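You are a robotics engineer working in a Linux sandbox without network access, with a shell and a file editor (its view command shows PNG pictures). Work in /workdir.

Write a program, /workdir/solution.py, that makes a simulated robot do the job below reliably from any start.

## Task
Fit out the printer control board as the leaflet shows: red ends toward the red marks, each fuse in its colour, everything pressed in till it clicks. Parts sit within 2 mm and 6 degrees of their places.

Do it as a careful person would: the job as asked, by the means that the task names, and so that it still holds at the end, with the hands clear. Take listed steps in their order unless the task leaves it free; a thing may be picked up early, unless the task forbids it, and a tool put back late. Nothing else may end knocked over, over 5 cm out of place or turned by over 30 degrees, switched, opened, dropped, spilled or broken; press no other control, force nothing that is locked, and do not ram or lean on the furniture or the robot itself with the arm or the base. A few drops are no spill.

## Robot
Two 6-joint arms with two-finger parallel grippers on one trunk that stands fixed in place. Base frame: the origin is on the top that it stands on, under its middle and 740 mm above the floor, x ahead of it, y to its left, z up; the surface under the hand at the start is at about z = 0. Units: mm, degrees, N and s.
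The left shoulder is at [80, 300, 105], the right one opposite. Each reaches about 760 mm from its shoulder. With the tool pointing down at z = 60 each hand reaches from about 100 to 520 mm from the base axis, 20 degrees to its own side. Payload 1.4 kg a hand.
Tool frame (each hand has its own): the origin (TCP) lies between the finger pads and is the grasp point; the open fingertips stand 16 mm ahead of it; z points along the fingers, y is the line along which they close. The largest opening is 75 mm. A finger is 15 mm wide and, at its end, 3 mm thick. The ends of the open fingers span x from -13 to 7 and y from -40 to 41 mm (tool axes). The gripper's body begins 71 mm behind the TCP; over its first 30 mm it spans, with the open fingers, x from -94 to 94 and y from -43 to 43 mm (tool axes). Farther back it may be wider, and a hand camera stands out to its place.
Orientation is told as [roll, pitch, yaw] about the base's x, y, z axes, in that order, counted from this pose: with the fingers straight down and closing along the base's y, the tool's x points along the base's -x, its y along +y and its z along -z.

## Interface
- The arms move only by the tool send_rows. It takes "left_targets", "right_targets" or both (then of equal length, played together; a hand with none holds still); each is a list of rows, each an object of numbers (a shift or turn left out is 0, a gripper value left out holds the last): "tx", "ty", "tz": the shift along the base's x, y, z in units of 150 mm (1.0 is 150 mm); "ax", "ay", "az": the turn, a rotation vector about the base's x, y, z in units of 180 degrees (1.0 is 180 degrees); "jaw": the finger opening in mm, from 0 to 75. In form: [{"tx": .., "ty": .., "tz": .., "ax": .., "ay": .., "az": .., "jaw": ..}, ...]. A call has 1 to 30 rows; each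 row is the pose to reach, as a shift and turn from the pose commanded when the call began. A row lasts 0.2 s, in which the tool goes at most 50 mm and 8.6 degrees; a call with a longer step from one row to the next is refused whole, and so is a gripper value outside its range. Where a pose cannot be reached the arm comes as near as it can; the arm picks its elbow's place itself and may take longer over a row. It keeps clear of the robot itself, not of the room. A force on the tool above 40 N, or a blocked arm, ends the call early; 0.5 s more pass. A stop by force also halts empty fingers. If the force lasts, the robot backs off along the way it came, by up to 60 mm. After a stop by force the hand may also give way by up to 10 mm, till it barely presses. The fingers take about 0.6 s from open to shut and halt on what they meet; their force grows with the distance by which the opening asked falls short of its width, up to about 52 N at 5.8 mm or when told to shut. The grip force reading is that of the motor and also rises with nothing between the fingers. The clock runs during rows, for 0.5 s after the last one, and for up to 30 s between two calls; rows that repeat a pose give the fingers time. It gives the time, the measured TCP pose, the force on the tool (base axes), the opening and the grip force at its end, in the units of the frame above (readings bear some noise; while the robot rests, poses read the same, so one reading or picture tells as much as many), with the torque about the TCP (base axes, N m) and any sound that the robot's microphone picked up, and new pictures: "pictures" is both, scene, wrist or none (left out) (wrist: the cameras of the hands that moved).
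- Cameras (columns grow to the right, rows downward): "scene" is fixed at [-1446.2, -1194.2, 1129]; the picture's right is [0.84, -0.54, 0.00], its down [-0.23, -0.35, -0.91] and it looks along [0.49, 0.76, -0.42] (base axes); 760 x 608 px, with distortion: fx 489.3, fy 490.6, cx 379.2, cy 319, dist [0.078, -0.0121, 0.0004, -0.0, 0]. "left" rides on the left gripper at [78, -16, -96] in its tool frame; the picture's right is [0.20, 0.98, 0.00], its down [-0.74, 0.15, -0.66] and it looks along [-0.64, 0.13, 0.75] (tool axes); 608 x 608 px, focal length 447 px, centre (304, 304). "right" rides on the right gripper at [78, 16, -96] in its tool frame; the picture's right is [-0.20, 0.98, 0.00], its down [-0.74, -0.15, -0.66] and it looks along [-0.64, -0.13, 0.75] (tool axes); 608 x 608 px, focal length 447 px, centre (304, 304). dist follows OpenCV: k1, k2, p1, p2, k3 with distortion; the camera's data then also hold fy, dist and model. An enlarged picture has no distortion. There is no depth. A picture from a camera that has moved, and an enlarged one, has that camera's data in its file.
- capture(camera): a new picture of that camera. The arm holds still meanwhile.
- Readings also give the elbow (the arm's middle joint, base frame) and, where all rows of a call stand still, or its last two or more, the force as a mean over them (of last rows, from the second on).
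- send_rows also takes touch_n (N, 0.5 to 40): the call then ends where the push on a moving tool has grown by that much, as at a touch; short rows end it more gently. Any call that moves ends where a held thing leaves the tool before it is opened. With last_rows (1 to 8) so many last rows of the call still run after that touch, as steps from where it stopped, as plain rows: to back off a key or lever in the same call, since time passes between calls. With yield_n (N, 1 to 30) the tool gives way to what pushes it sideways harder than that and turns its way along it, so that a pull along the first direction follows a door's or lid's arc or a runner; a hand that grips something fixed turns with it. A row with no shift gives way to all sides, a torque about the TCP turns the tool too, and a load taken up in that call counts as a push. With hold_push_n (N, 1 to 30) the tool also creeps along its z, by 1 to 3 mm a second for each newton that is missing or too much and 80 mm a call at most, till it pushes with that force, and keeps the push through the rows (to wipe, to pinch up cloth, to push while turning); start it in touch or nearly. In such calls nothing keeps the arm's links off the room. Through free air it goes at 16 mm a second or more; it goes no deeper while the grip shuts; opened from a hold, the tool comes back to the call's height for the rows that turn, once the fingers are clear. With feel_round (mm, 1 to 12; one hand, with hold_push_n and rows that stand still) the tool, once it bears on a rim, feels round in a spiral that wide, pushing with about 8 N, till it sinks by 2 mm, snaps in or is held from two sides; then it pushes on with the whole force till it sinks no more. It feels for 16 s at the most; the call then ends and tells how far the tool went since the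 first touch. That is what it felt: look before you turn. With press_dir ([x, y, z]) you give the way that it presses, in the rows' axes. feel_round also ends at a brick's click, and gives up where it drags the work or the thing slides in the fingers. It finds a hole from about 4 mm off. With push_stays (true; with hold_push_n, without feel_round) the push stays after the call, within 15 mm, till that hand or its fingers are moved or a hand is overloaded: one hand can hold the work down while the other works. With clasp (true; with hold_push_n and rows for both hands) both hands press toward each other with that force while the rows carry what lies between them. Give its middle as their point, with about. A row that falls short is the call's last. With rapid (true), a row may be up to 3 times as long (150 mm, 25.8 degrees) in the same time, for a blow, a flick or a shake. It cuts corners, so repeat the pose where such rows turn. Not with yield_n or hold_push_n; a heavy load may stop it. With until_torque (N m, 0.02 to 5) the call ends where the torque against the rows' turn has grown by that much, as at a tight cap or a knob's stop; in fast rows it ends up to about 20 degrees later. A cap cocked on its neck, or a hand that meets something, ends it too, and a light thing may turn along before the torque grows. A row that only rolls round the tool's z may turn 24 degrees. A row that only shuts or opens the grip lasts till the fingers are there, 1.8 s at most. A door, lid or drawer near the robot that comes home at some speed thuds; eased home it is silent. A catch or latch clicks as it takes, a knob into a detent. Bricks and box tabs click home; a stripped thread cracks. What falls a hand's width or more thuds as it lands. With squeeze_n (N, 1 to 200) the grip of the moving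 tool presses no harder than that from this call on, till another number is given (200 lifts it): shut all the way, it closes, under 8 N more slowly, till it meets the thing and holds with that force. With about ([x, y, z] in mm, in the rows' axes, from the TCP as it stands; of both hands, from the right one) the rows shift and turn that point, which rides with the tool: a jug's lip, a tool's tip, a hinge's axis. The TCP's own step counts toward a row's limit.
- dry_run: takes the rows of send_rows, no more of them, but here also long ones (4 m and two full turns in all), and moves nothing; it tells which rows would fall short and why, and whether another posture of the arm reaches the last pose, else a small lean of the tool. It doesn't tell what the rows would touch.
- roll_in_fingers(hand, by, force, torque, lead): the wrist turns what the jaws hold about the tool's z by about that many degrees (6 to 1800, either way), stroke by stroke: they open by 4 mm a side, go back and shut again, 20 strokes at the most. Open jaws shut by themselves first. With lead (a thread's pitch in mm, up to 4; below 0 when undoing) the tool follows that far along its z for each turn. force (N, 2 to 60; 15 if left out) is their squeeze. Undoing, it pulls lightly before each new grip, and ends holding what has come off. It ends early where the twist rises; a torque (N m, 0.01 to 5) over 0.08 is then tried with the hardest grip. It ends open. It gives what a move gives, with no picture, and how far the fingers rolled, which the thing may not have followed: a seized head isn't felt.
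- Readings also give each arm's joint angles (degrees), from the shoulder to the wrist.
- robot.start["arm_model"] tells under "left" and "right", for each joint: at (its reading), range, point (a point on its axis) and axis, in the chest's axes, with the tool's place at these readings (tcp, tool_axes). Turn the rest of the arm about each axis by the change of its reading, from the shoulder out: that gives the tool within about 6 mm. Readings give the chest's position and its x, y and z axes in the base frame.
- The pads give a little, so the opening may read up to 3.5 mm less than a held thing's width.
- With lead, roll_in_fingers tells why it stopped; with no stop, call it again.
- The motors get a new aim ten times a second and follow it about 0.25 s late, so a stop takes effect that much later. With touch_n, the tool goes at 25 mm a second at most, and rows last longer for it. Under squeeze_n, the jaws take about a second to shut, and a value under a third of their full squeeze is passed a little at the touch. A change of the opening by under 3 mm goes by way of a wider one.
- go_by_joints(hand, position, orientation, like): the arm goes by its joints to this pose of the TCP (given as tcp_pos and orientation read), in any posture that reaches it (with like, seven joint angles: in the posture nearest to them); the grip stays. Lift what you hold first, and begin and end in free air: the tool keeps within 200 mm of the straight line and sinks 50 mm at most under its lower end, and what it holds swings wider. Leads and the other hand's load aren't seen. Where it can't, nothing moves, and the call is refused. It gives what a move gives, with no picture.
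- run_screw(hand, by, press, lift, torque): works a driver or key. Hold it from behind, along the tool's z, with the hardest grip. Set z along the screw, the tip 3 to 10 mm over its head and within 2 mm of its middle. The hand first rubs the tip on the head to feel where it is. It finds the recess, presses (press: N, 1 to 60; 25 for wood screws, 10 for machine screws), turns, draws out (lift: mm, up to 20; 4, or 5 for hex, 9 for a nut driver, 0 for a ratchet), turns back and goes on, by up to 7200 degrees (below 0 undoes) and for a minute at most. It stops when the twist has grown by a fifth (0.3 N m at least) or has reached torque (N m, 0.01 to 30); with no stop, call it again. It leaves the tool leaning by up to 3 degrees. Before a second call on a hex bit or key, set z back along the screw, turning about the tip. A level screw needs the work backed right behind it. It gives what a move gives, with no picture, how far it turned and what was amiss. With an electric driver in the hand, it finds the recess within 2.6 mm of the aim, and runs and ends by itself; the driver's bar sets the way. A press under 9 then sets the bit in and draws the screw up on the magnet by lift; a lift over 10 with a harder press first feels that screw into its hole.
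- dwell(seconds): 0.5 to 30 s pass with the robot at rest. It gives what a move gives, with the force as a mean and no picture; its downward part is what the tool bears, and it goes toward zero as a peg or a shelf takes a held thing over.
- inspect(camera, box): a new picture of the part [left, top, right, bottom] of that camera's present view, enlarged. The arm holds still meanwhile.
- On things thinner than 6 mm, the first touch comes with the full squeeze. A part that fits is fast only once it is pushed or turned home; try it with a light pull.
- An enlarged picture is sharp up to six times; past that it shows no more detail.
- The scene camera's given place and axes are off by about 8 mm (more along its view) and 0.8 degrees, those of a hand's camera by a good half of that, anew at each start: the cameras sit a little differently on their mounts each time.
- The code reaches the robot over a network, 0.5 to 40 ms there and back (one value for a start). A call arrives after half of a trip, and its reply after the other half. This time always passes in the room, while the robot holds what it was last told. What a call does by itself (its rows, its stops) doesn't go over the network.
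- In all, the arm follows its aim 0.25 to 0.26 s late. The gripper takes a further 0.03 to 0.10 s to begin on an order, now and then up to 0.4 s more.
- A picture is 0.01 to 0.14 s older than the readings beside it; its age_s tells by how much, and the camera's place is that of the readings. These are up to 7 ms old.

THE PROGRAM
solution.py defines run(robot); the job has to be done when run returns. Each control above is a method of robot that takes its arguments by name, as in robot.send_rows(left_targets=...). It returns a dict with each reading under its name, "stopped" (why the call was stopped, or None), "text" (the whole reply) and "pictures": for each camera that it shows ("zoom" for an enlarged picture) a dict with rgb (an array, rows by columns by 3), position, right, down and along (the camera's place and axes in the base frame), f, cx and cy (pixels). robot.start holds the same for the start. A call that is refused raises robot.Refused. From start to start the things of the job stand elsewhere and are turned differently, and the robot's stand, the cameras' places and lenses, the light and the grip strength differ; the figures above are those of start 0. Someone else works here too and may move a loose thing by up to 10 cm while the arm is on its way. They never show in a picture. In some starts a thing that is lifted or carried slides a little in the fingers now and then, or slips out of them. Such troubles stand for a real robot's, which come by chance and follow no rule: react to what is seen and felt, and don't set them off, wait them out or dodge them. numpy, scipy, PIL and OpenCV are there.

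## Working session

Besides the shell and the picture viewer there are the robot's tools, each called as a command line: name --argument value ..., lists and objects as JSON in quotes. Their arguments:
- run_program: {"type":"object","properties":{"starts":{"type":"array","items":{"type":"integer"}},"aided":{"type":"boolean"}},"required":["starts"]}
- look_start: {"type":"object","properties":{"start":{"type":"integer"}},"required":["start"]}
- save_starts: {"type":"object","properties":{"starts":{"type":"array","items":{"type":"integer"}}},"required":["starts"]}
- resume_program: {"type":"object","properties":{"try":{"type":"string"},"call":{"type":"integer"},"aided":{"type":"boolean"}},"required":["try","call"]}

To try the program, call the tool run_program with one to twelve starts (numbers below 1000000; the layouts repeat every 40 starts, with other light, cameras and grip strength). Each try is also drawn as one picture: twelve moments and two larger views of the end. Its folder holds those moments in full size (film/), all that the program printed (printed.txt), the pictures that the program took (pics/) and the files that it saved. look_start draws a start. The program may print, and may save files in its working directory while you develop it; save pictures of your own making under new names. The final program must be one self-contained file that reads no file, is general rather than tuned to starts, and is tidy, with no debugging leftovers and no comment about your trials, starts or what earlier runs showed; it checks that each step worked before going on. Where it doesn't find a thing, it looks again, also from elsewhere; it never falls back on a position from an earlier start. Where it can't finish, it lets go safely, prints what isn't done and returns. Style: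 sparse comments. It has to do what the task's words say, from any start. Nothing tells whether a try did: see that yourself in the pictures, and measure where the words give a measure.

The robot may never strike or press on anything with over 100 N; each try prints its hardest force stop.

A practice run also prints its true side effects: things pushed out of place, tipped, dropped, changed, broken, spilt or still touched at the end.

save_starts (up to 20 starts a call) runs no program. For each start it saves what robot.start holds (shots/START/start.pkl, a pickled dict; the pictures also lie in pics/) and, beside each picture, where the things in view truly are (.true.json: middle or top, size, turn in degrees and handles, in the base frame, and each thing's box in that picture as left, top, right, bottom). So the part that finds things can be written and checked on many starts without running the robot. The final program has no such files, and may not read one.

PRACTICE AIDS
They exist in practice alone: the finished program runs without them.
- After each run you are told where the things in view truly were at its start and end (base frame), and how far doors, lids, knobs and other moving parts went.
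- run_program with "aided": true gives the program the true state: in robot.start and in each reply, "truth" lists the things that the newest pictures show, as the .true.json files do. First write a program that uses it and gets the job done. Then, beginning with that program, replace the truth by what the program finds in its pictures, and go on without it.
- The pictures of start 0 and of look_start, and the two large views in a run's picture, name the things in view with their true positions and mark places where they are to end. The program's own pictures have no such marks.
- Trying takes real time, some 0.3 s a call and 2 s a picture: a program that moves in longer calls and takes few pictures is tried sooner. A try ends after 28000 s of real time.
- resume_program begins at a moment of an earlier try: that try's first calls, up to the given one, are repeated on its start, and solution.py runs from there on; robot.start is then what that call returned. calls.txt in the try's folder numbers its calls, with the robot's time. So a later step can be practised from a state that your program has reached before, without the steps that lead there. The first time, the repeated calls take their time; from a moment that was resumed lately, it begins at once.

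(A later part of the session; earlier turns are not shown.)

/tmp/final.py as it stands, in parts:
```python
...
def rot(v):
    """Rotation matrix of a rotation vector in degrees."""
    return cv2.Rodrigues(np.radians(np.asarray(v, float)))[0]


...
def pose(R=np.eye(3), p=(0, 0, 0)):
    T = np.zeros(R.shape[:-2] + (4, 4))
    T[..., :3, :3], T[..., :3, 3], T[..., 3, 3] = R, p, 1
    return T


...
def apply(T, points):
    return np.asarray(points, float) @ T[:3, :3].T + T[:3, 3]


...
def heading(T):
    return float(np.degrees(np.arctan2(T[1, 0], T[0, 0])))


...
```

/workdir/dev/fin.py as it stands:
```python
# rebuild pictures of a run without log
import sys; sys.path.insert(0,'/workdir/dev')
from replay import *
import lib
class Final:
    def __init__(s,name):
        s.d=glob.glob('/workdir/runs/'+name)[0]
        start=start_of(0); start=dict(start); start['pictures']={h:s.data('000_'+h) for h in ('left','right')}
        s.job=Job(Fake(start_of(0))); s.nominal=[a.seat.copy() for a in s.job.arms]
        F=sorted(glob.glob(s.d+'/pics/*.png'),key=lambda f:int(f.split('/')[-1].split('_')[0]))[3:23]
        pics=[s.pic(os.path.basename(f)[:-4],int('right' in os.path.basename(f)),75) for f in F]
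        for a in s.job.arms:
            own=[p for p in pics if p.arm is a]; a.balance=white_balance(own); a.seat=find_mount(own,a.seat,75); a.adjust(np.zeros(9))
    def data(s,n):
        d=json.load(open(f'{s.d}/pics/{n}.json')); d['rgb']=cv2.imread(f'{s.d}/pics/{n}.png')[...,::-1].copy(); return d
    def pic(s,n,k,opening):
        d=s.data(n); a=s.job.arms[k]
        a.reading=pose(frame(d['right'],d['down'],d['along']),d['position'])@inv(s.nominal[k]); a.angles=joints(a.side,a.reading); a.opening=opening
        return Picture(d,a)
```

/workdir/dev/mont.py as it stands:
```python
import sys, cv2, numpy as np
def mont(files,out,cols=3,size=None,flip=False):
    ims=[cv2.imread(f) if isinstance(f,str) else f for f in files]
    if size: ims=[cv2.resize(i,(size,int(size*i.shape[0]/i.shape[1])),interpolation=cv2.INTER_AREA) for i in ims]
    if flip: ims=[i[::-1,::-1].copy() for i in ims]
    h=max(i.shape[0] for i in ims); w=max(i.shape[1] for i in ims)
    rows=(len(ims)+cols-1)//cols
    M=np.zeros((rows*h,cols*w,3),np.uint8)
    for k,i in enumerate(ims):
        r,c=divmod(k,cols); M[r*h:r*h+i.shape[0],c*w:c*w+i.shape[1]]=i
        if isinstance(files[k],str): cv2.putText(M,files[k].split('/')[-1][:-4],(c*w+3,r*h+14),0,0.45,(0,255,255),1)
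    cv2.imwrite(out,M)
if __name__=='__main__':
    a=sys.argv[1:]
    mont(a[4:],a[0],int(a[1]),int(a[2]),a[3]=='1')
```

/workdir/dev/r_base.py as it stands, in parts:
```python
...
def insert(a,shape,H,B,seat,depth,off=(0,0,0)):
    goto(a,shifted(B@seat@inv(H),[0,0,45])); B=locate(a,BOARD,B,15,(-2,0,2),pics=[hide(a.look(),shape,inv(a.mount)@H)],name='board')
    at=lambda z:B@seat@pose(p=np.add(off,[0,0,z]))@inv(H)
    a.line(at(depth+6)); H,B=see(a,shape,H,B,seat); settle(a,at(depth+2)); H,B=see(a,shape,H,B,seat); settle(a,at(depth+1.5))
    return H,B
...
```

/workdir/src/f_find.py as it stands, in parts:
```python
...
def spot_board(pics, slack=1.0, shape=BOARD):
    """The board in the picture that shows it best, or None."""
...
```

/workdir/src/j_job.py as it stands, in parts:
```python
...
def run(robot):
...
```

View /workdir/runs/054_start459/film.png

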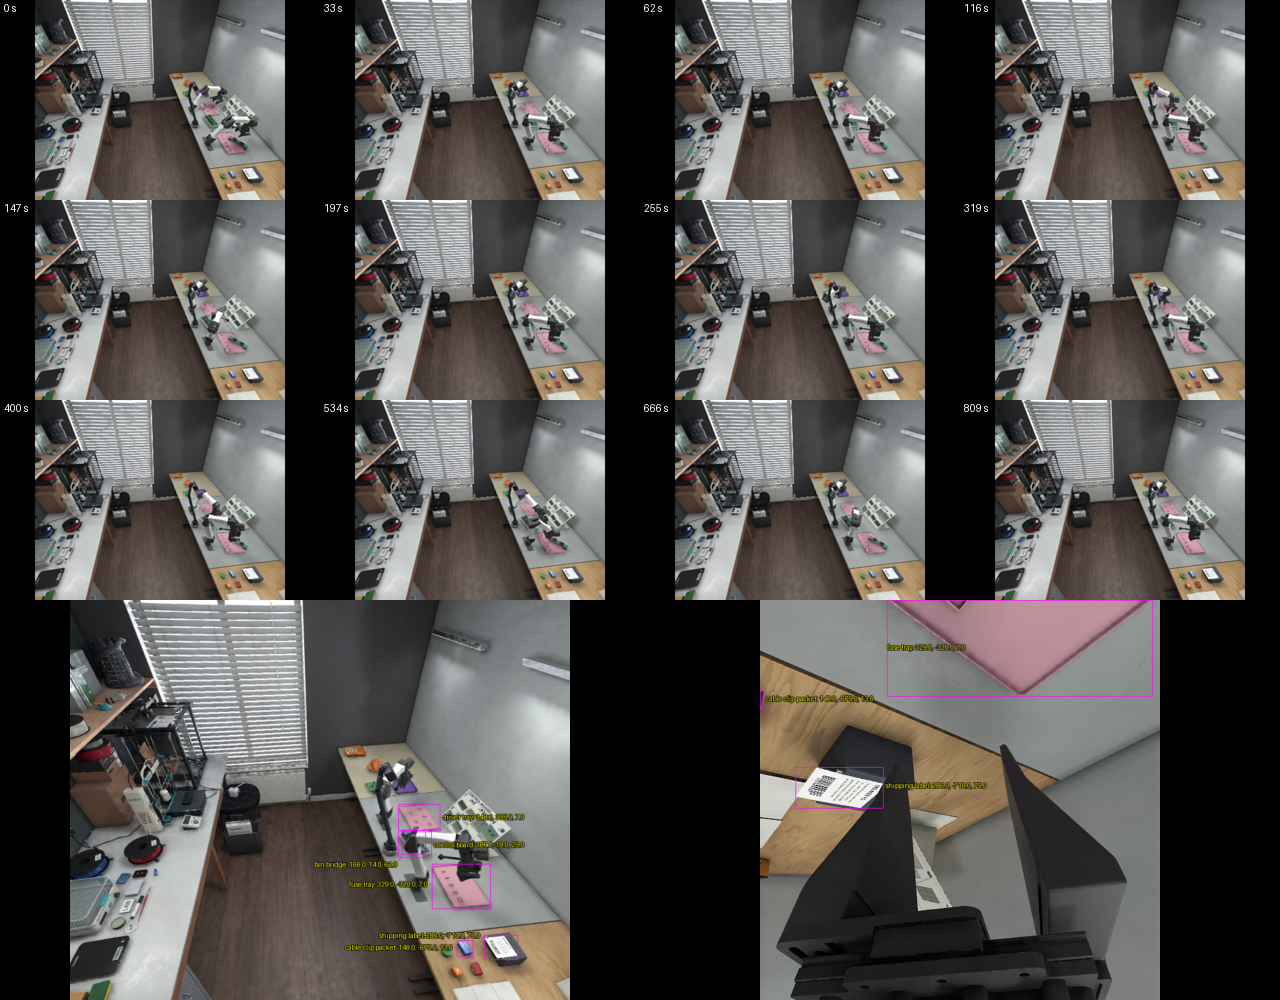

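```bash
cd /workdir; python - <<'E'
import glob,os,subprocess
A=[];B=[]
for s in range(452,464):
    F=sorted(glob.glob(f'runs/054_start{s}/pics/*.png'),key=lambda f:int(os.path.basename(f).split('_')[0]))
    W=[f for f in F if 'zoom' not in f]
    A.append(W[-3]);B.append(W[-1])
subprocess.run(['python','dev/mont.py','/tmp/mA.png','4','480','0']+A)
subprocess.run(['python','dev/mont.py','/tmp/mB.png','4','480','0']+B)
E
cat > /tmp/b.py <<'E'
import sys; sys.path.insert(0,'/workdir/dev')
from fin import *
f=Final('054_start459')
N=[os.path.basename(p)[:-4] for p in sorted(glob.glob(f.d+'/pics/*.png'),key=lambda p:int(p.split('/')[-1].split('_')[0]))[3:] if 'zoom' not in p][:42]
for n in N:
    p=f.pic(n,int('right' in n),75); b=spot_board([p],4)
    if b is not None: print(n,b[:2,3].round(),round(heading(b)),'tcp z',round(p.arm.reading[2,3]))
E
OMP_NUM_THREADS=1 timeout 400 python /tmp/b.py
```

```text
005_left [240.  32.] 97 tcp z 257
007_left [241.  34.] 97 tcp z 266
009_left [245.  37.] 97 tcp z 301
011_left [246.  38.] 97 tcp z 288
030_right [235.  26.] 101 tcp z 254
032_right [236.  22.] 101 tcp z 266
035_right [249.  20.] 101 tcp z 301
037_right [247.  29.] 101 tcp z 290
057_left [244.  33.] 97 tcp z 209
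061_left [251.  35.] 96 tcp z 163
065_left [250.  37.] 97 tcp z 151
068_left [248.  37.] 97 tcp z 152
070_left [245.  36.] 97 tcp z 161
073_left [246.  35.] 97 tcp z 147
077_right [246.  37.] 101 tcp z 128
080_right [250.  41.] 102 tcp z 142
082_right [186.  15.] 105 tcp z 124
085_right [190.  20.] 105 tcp z 145
088_right [191.  23.] 104 tcp z 181
090_right [193.  23.] 104 tcp z 177
093_right [193.  23.] 105 tcp z 198
096_left [186.  19.] 100 tcp z 204
100_left [192.  21.] 100 tcp z 156
102_left [189.  22.] 100 tcp z 160
105_left [190.  19.] 100 tcp z 125
107_left [186.  22.] 100 tcp z 129
109_left [191.  22.] 100 tcp z 153
113_right [192.  25.] 104 tcp z 175
115_right [191.  25.] 105 tcp z 145
118_right [191.  19.] 105 tcp z 143
```

View /tmp/mA.png

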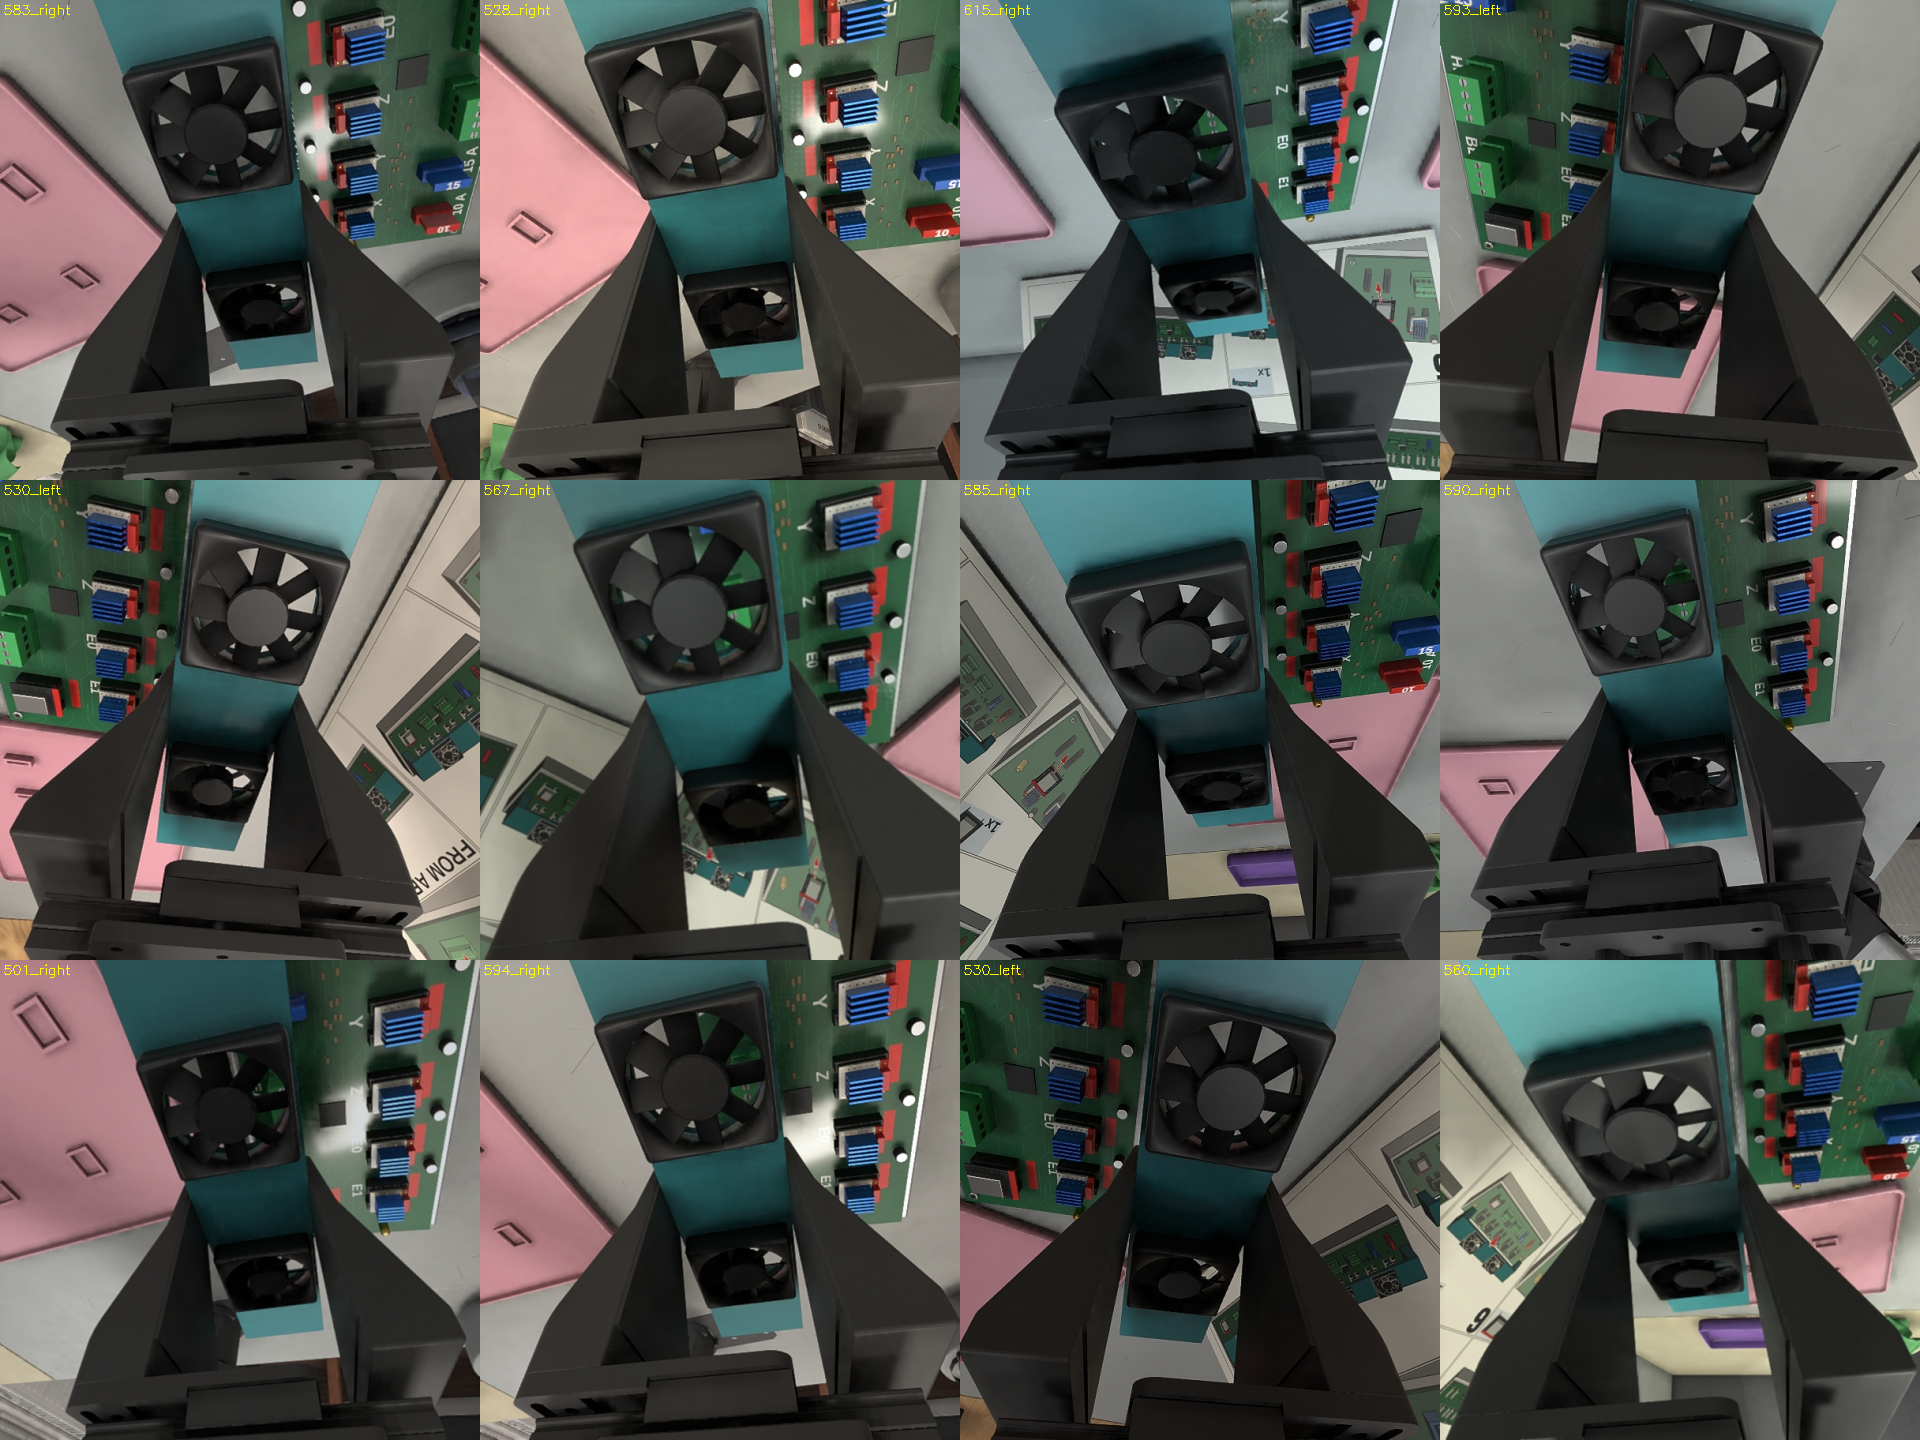

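View /tmp/mB.png

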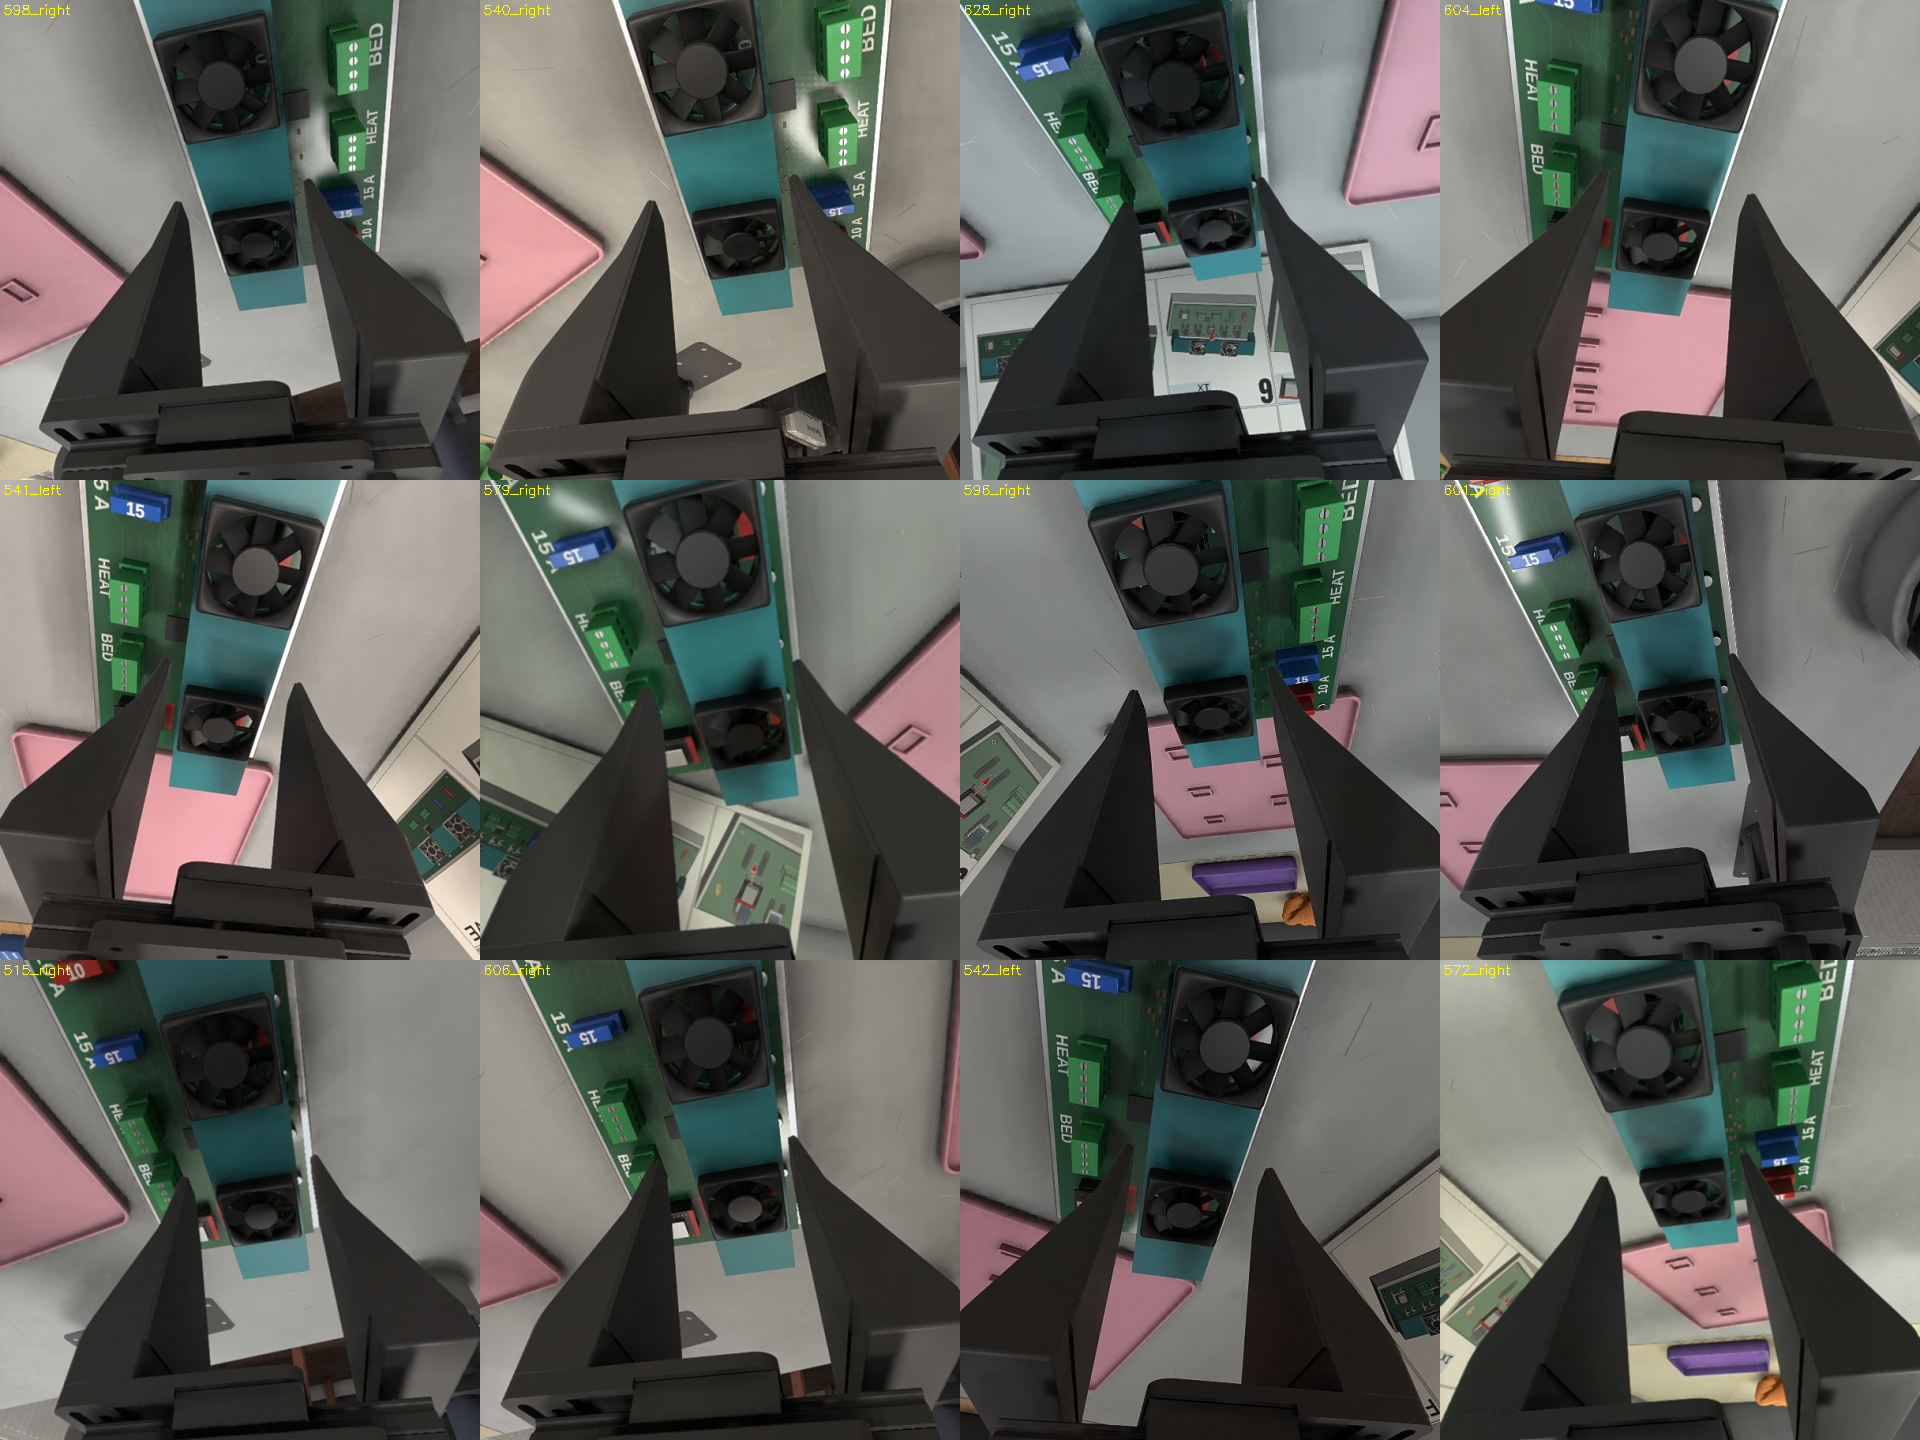

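```bash
cd /workdir; cat > /tmp/c.py <<'E'
import sys; sys.path.insert(0,'/workdir/dev')
from fin import *
import subprocess
B={453:(238,-6,-33),455:(317,161,-90),456:(356,168,-88),457:(380,-133,41),460:(300,100,169),462:(337,172,-71),463:(318,60,-90),458:(321,29,-92)}
out=[]
for s,(x,y,a) in B.items():
    T=pose(rot(a*Z),[x,y,0]); P=apply(T,np.array([[-66,22,53],[-78,-26,51],[-33,22,53.]]))
    F=sorted(glob.glob(f'/workdir/runs/054_start{s}/pics/*.json'),key=lambda f:int(os.path.basename(f).split('_')[0]))
    F=[f for f in F if 'zoom' not in f and 'scene' not in f and 'true' not in f]; last=int(os.path.basename(F[-1]).split('_')[0])
    best=None
    for f in F:
        n=int(os.path.basename(f).split('_')[0])
        if not last-175<n<last-28: continue
        d=json.load(open(f)); c=(P-d['position'])@np.array([d['right'],d['down'],d['along']]).T
        uv=c[:,:2]/c[:,2:]*d['f']+[d['cx'],d['cy']]
        m=min(uv[:,0].min(),608-uv[:,0].max(),uv[:,1].min(),300-uv[:,1].max()+max(0,np.abs(uv[:,0]-304).min()-60))+0.1*n
        if best is None or m>best[0]: best=m,f[:-5]+'.png'
    out.append(best[1]); print(s,best)
subprocess.run(['python','/workdir/dev/mont.py','/tmp/mC.png','4','480','0']+out)
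E
OMP_NUM_THREADS=1 python /tmp/c.py; cat runs/054_start463/printed.txt
```

```text
453 (np.float64(34.327566035100304), '/workdir/runs/054_start453/pics/442_right.png')
455 (np.float64(80.72631083846304), '/workdir/runs/054_start455/pics/441_left.png')
456 (np.float64(82.1517408370532), '/workdir/runs/054_start456/pics/392_right.png')
457 (np.float64(131.70131044683623), '/workdir/runs/054_start457/pics/421_left.png')
460 (np.float64(86.0867177029281), '/workdir/runs/054_start460/pics/379_left.png')
462 (np.float64(77.25364324852508), '/workdir/runs/054_start462/pics/397_left.png')
463 (np.float64(101.51723205360665), '/workdir/runs/054_start463/pics/423_left.png')
458 (np.float64(127.8680508898363), '/workdir/runs/054_start458/pics/469_left.png')
All parts are fitted.
```

View /tmp/mC.png

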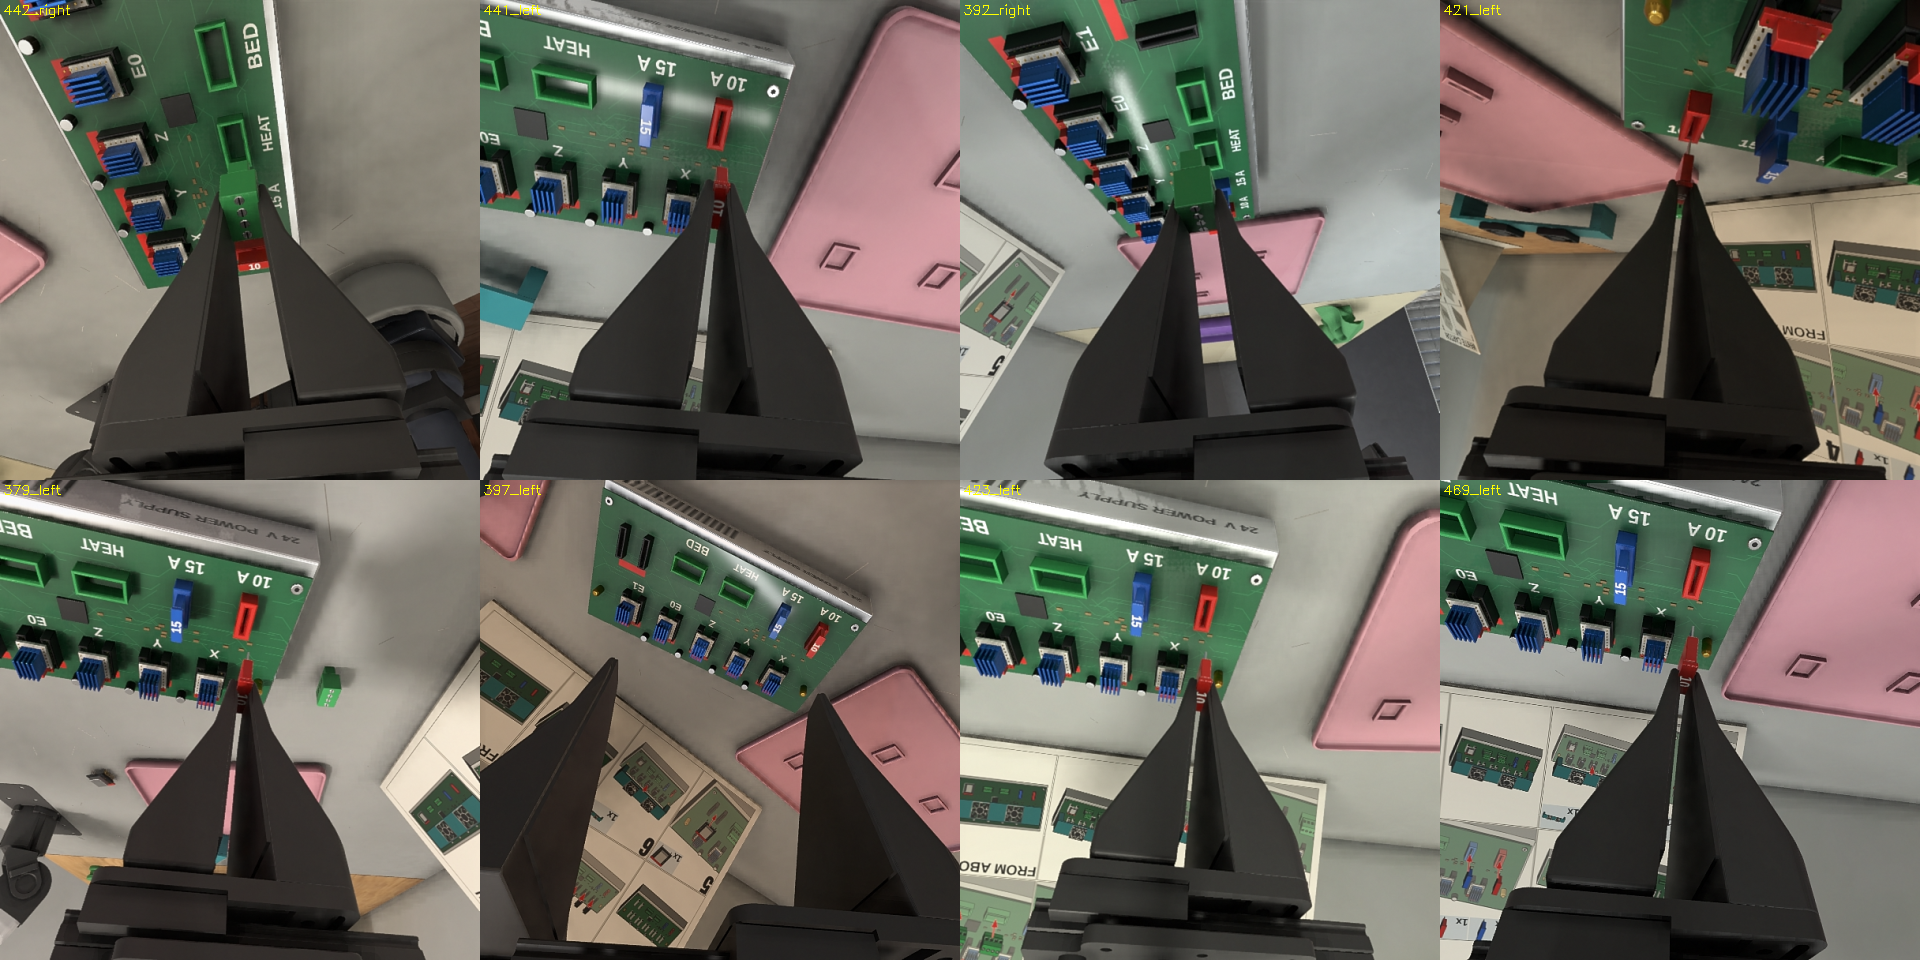

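```bash
cd /workdir; python dev/mont.py /tmp/mD.png 4 360 0 $(ls runs/054_start455/pics/*.png | awk -F/ '{n=$NF+0; if (n>441 && n<=457) print}'); cmp solution.py dev/bak/final054.py && echo unchanged; grep -n "open(\|truth\|imwrite\|pickle\|#dbg\|^import\|^from" solution.py; grep -n "  # " solution.py
```

```text
unchanged
1:import itertools
2:import re
3:from collections import namedtuple
4:from functools import cached_property, lru_cache
6:import cv2
7:import numpy as np
8:from scipy.optimize import least_squares
9:from scipy.sparse.csgraph import dijkstra
10:from scipy.spatial.transform import Rotation
86:Sight = namedtuple("Sight", "T spread found")  # a pose, its covariance, and the share of the edges that were found
144:        rows = np.arange(len(i))  # a face seen at a glancing angle mirrors its surroundings
329:LEAN = np.radians(63)  # of the leaflet
357:             box(DARK, (13.2, 18.0, 3.9), 10.0, y=-2.0, bevel=0.3),  # the can's sides mirror the dark board
383:PLAY = np.array([0.06, 0.15, 0.06, 0.2, 0.27, 0.3])  # how far each joint trails its command
571:        self.middles = [0.0]  # where the camera has seen held parts centred, across the fingers
649:        for attempt in range(4):  # friction may pass for a touch
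767:                if sight.found < 0.85:  # the sockets repeat, so the fit may be off by one
872:    if kind.large:  # its two fans look alike
882:    if height < 4.5:  # distance is what one picture tells least well
1588:    # ------------------------------------------------------------ getting about
1627:    # ------------------------------------------------------------ finding things
1744:            if point is None:  # from this side it may not stand out from a socket
1796:    # ------------------------------------------------------------ holding
1801:        if arm.opening > kind.widths[g] + 2 and kind.grips[g, 2, 2] < -0.6:  # the tips have caught a wider step below
1850:    # ------------------------------------------------------------ the steps
1862:        if np.isinf(routes.value).all():  # the board's colours can pass for a loose part
1929:            for _ in range(3):  # the wrist gives, so the tips lag behind
2041:        aside = -60 * np.sign(arm.mount[1, 3]) * Y * kind.large  # so that the camera sees past the part
2056:            if far > 1.5 or turn > 4:  # a socket of the part's colour can pass for it, so look from higher up
2071:            # It stands on the rim, so the height tells how far its distance from the camera was misjudged.
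```

View /tmp/mD.png

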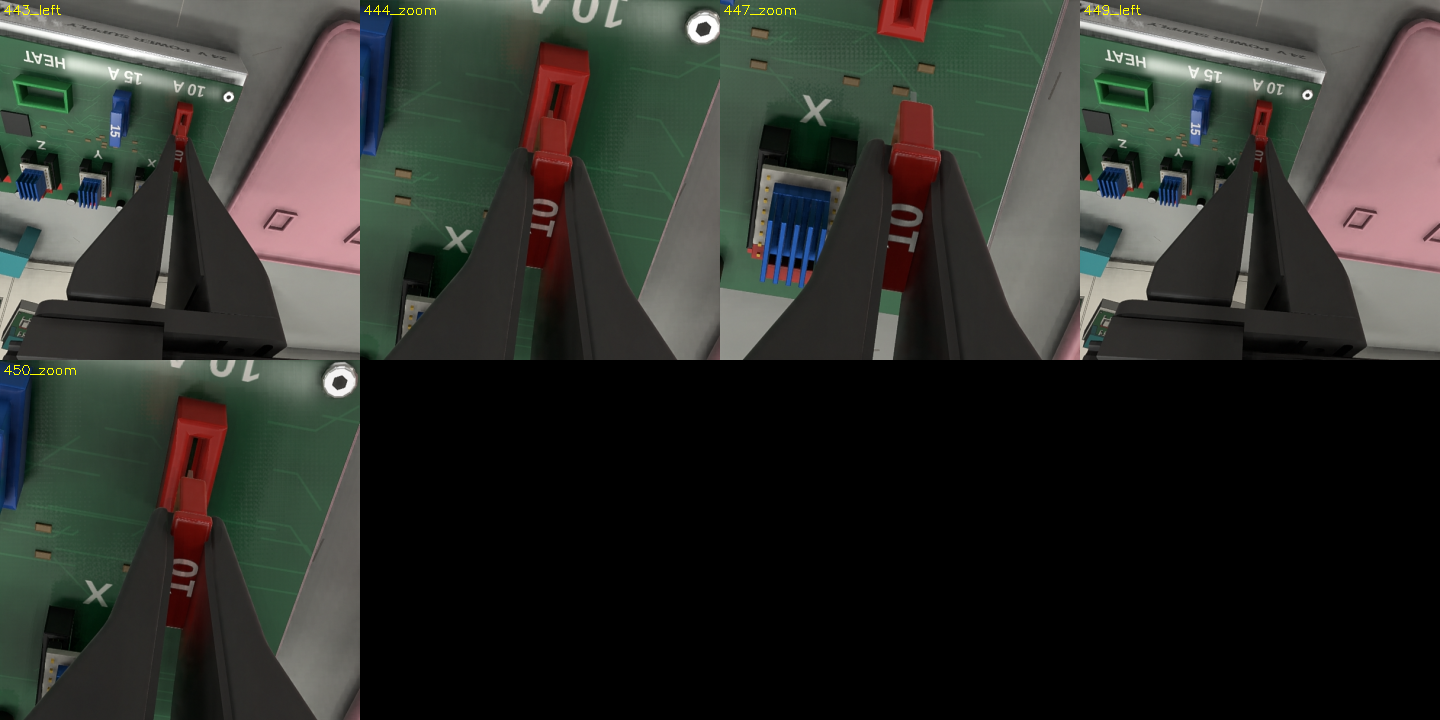

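```bash
cd /workdir; python dev/mont.py /tmp/mD.png 2 480 0 $(ls runs/054_start455/pics/*.png | awk -F/ '{n=$NF+0; if (n>450) print}' | head -2)
```

```text
(no output)
```

View /tmp/mD.png

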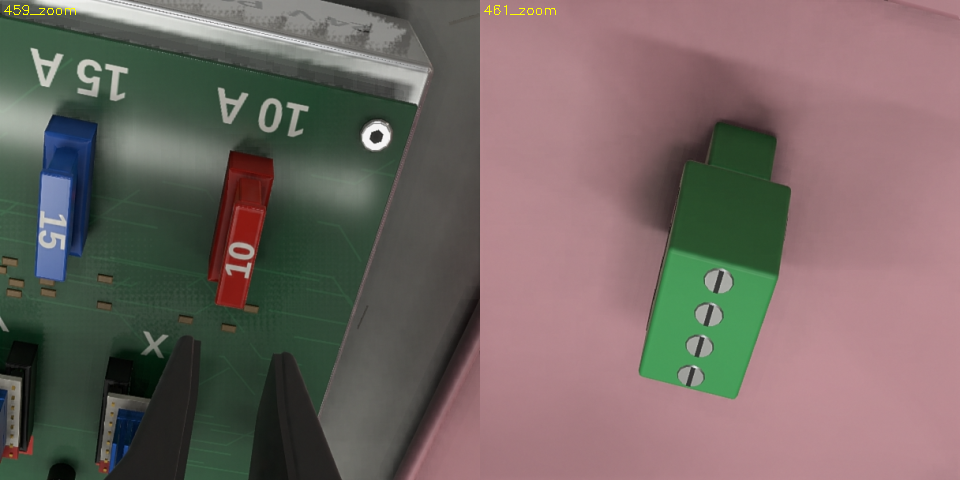

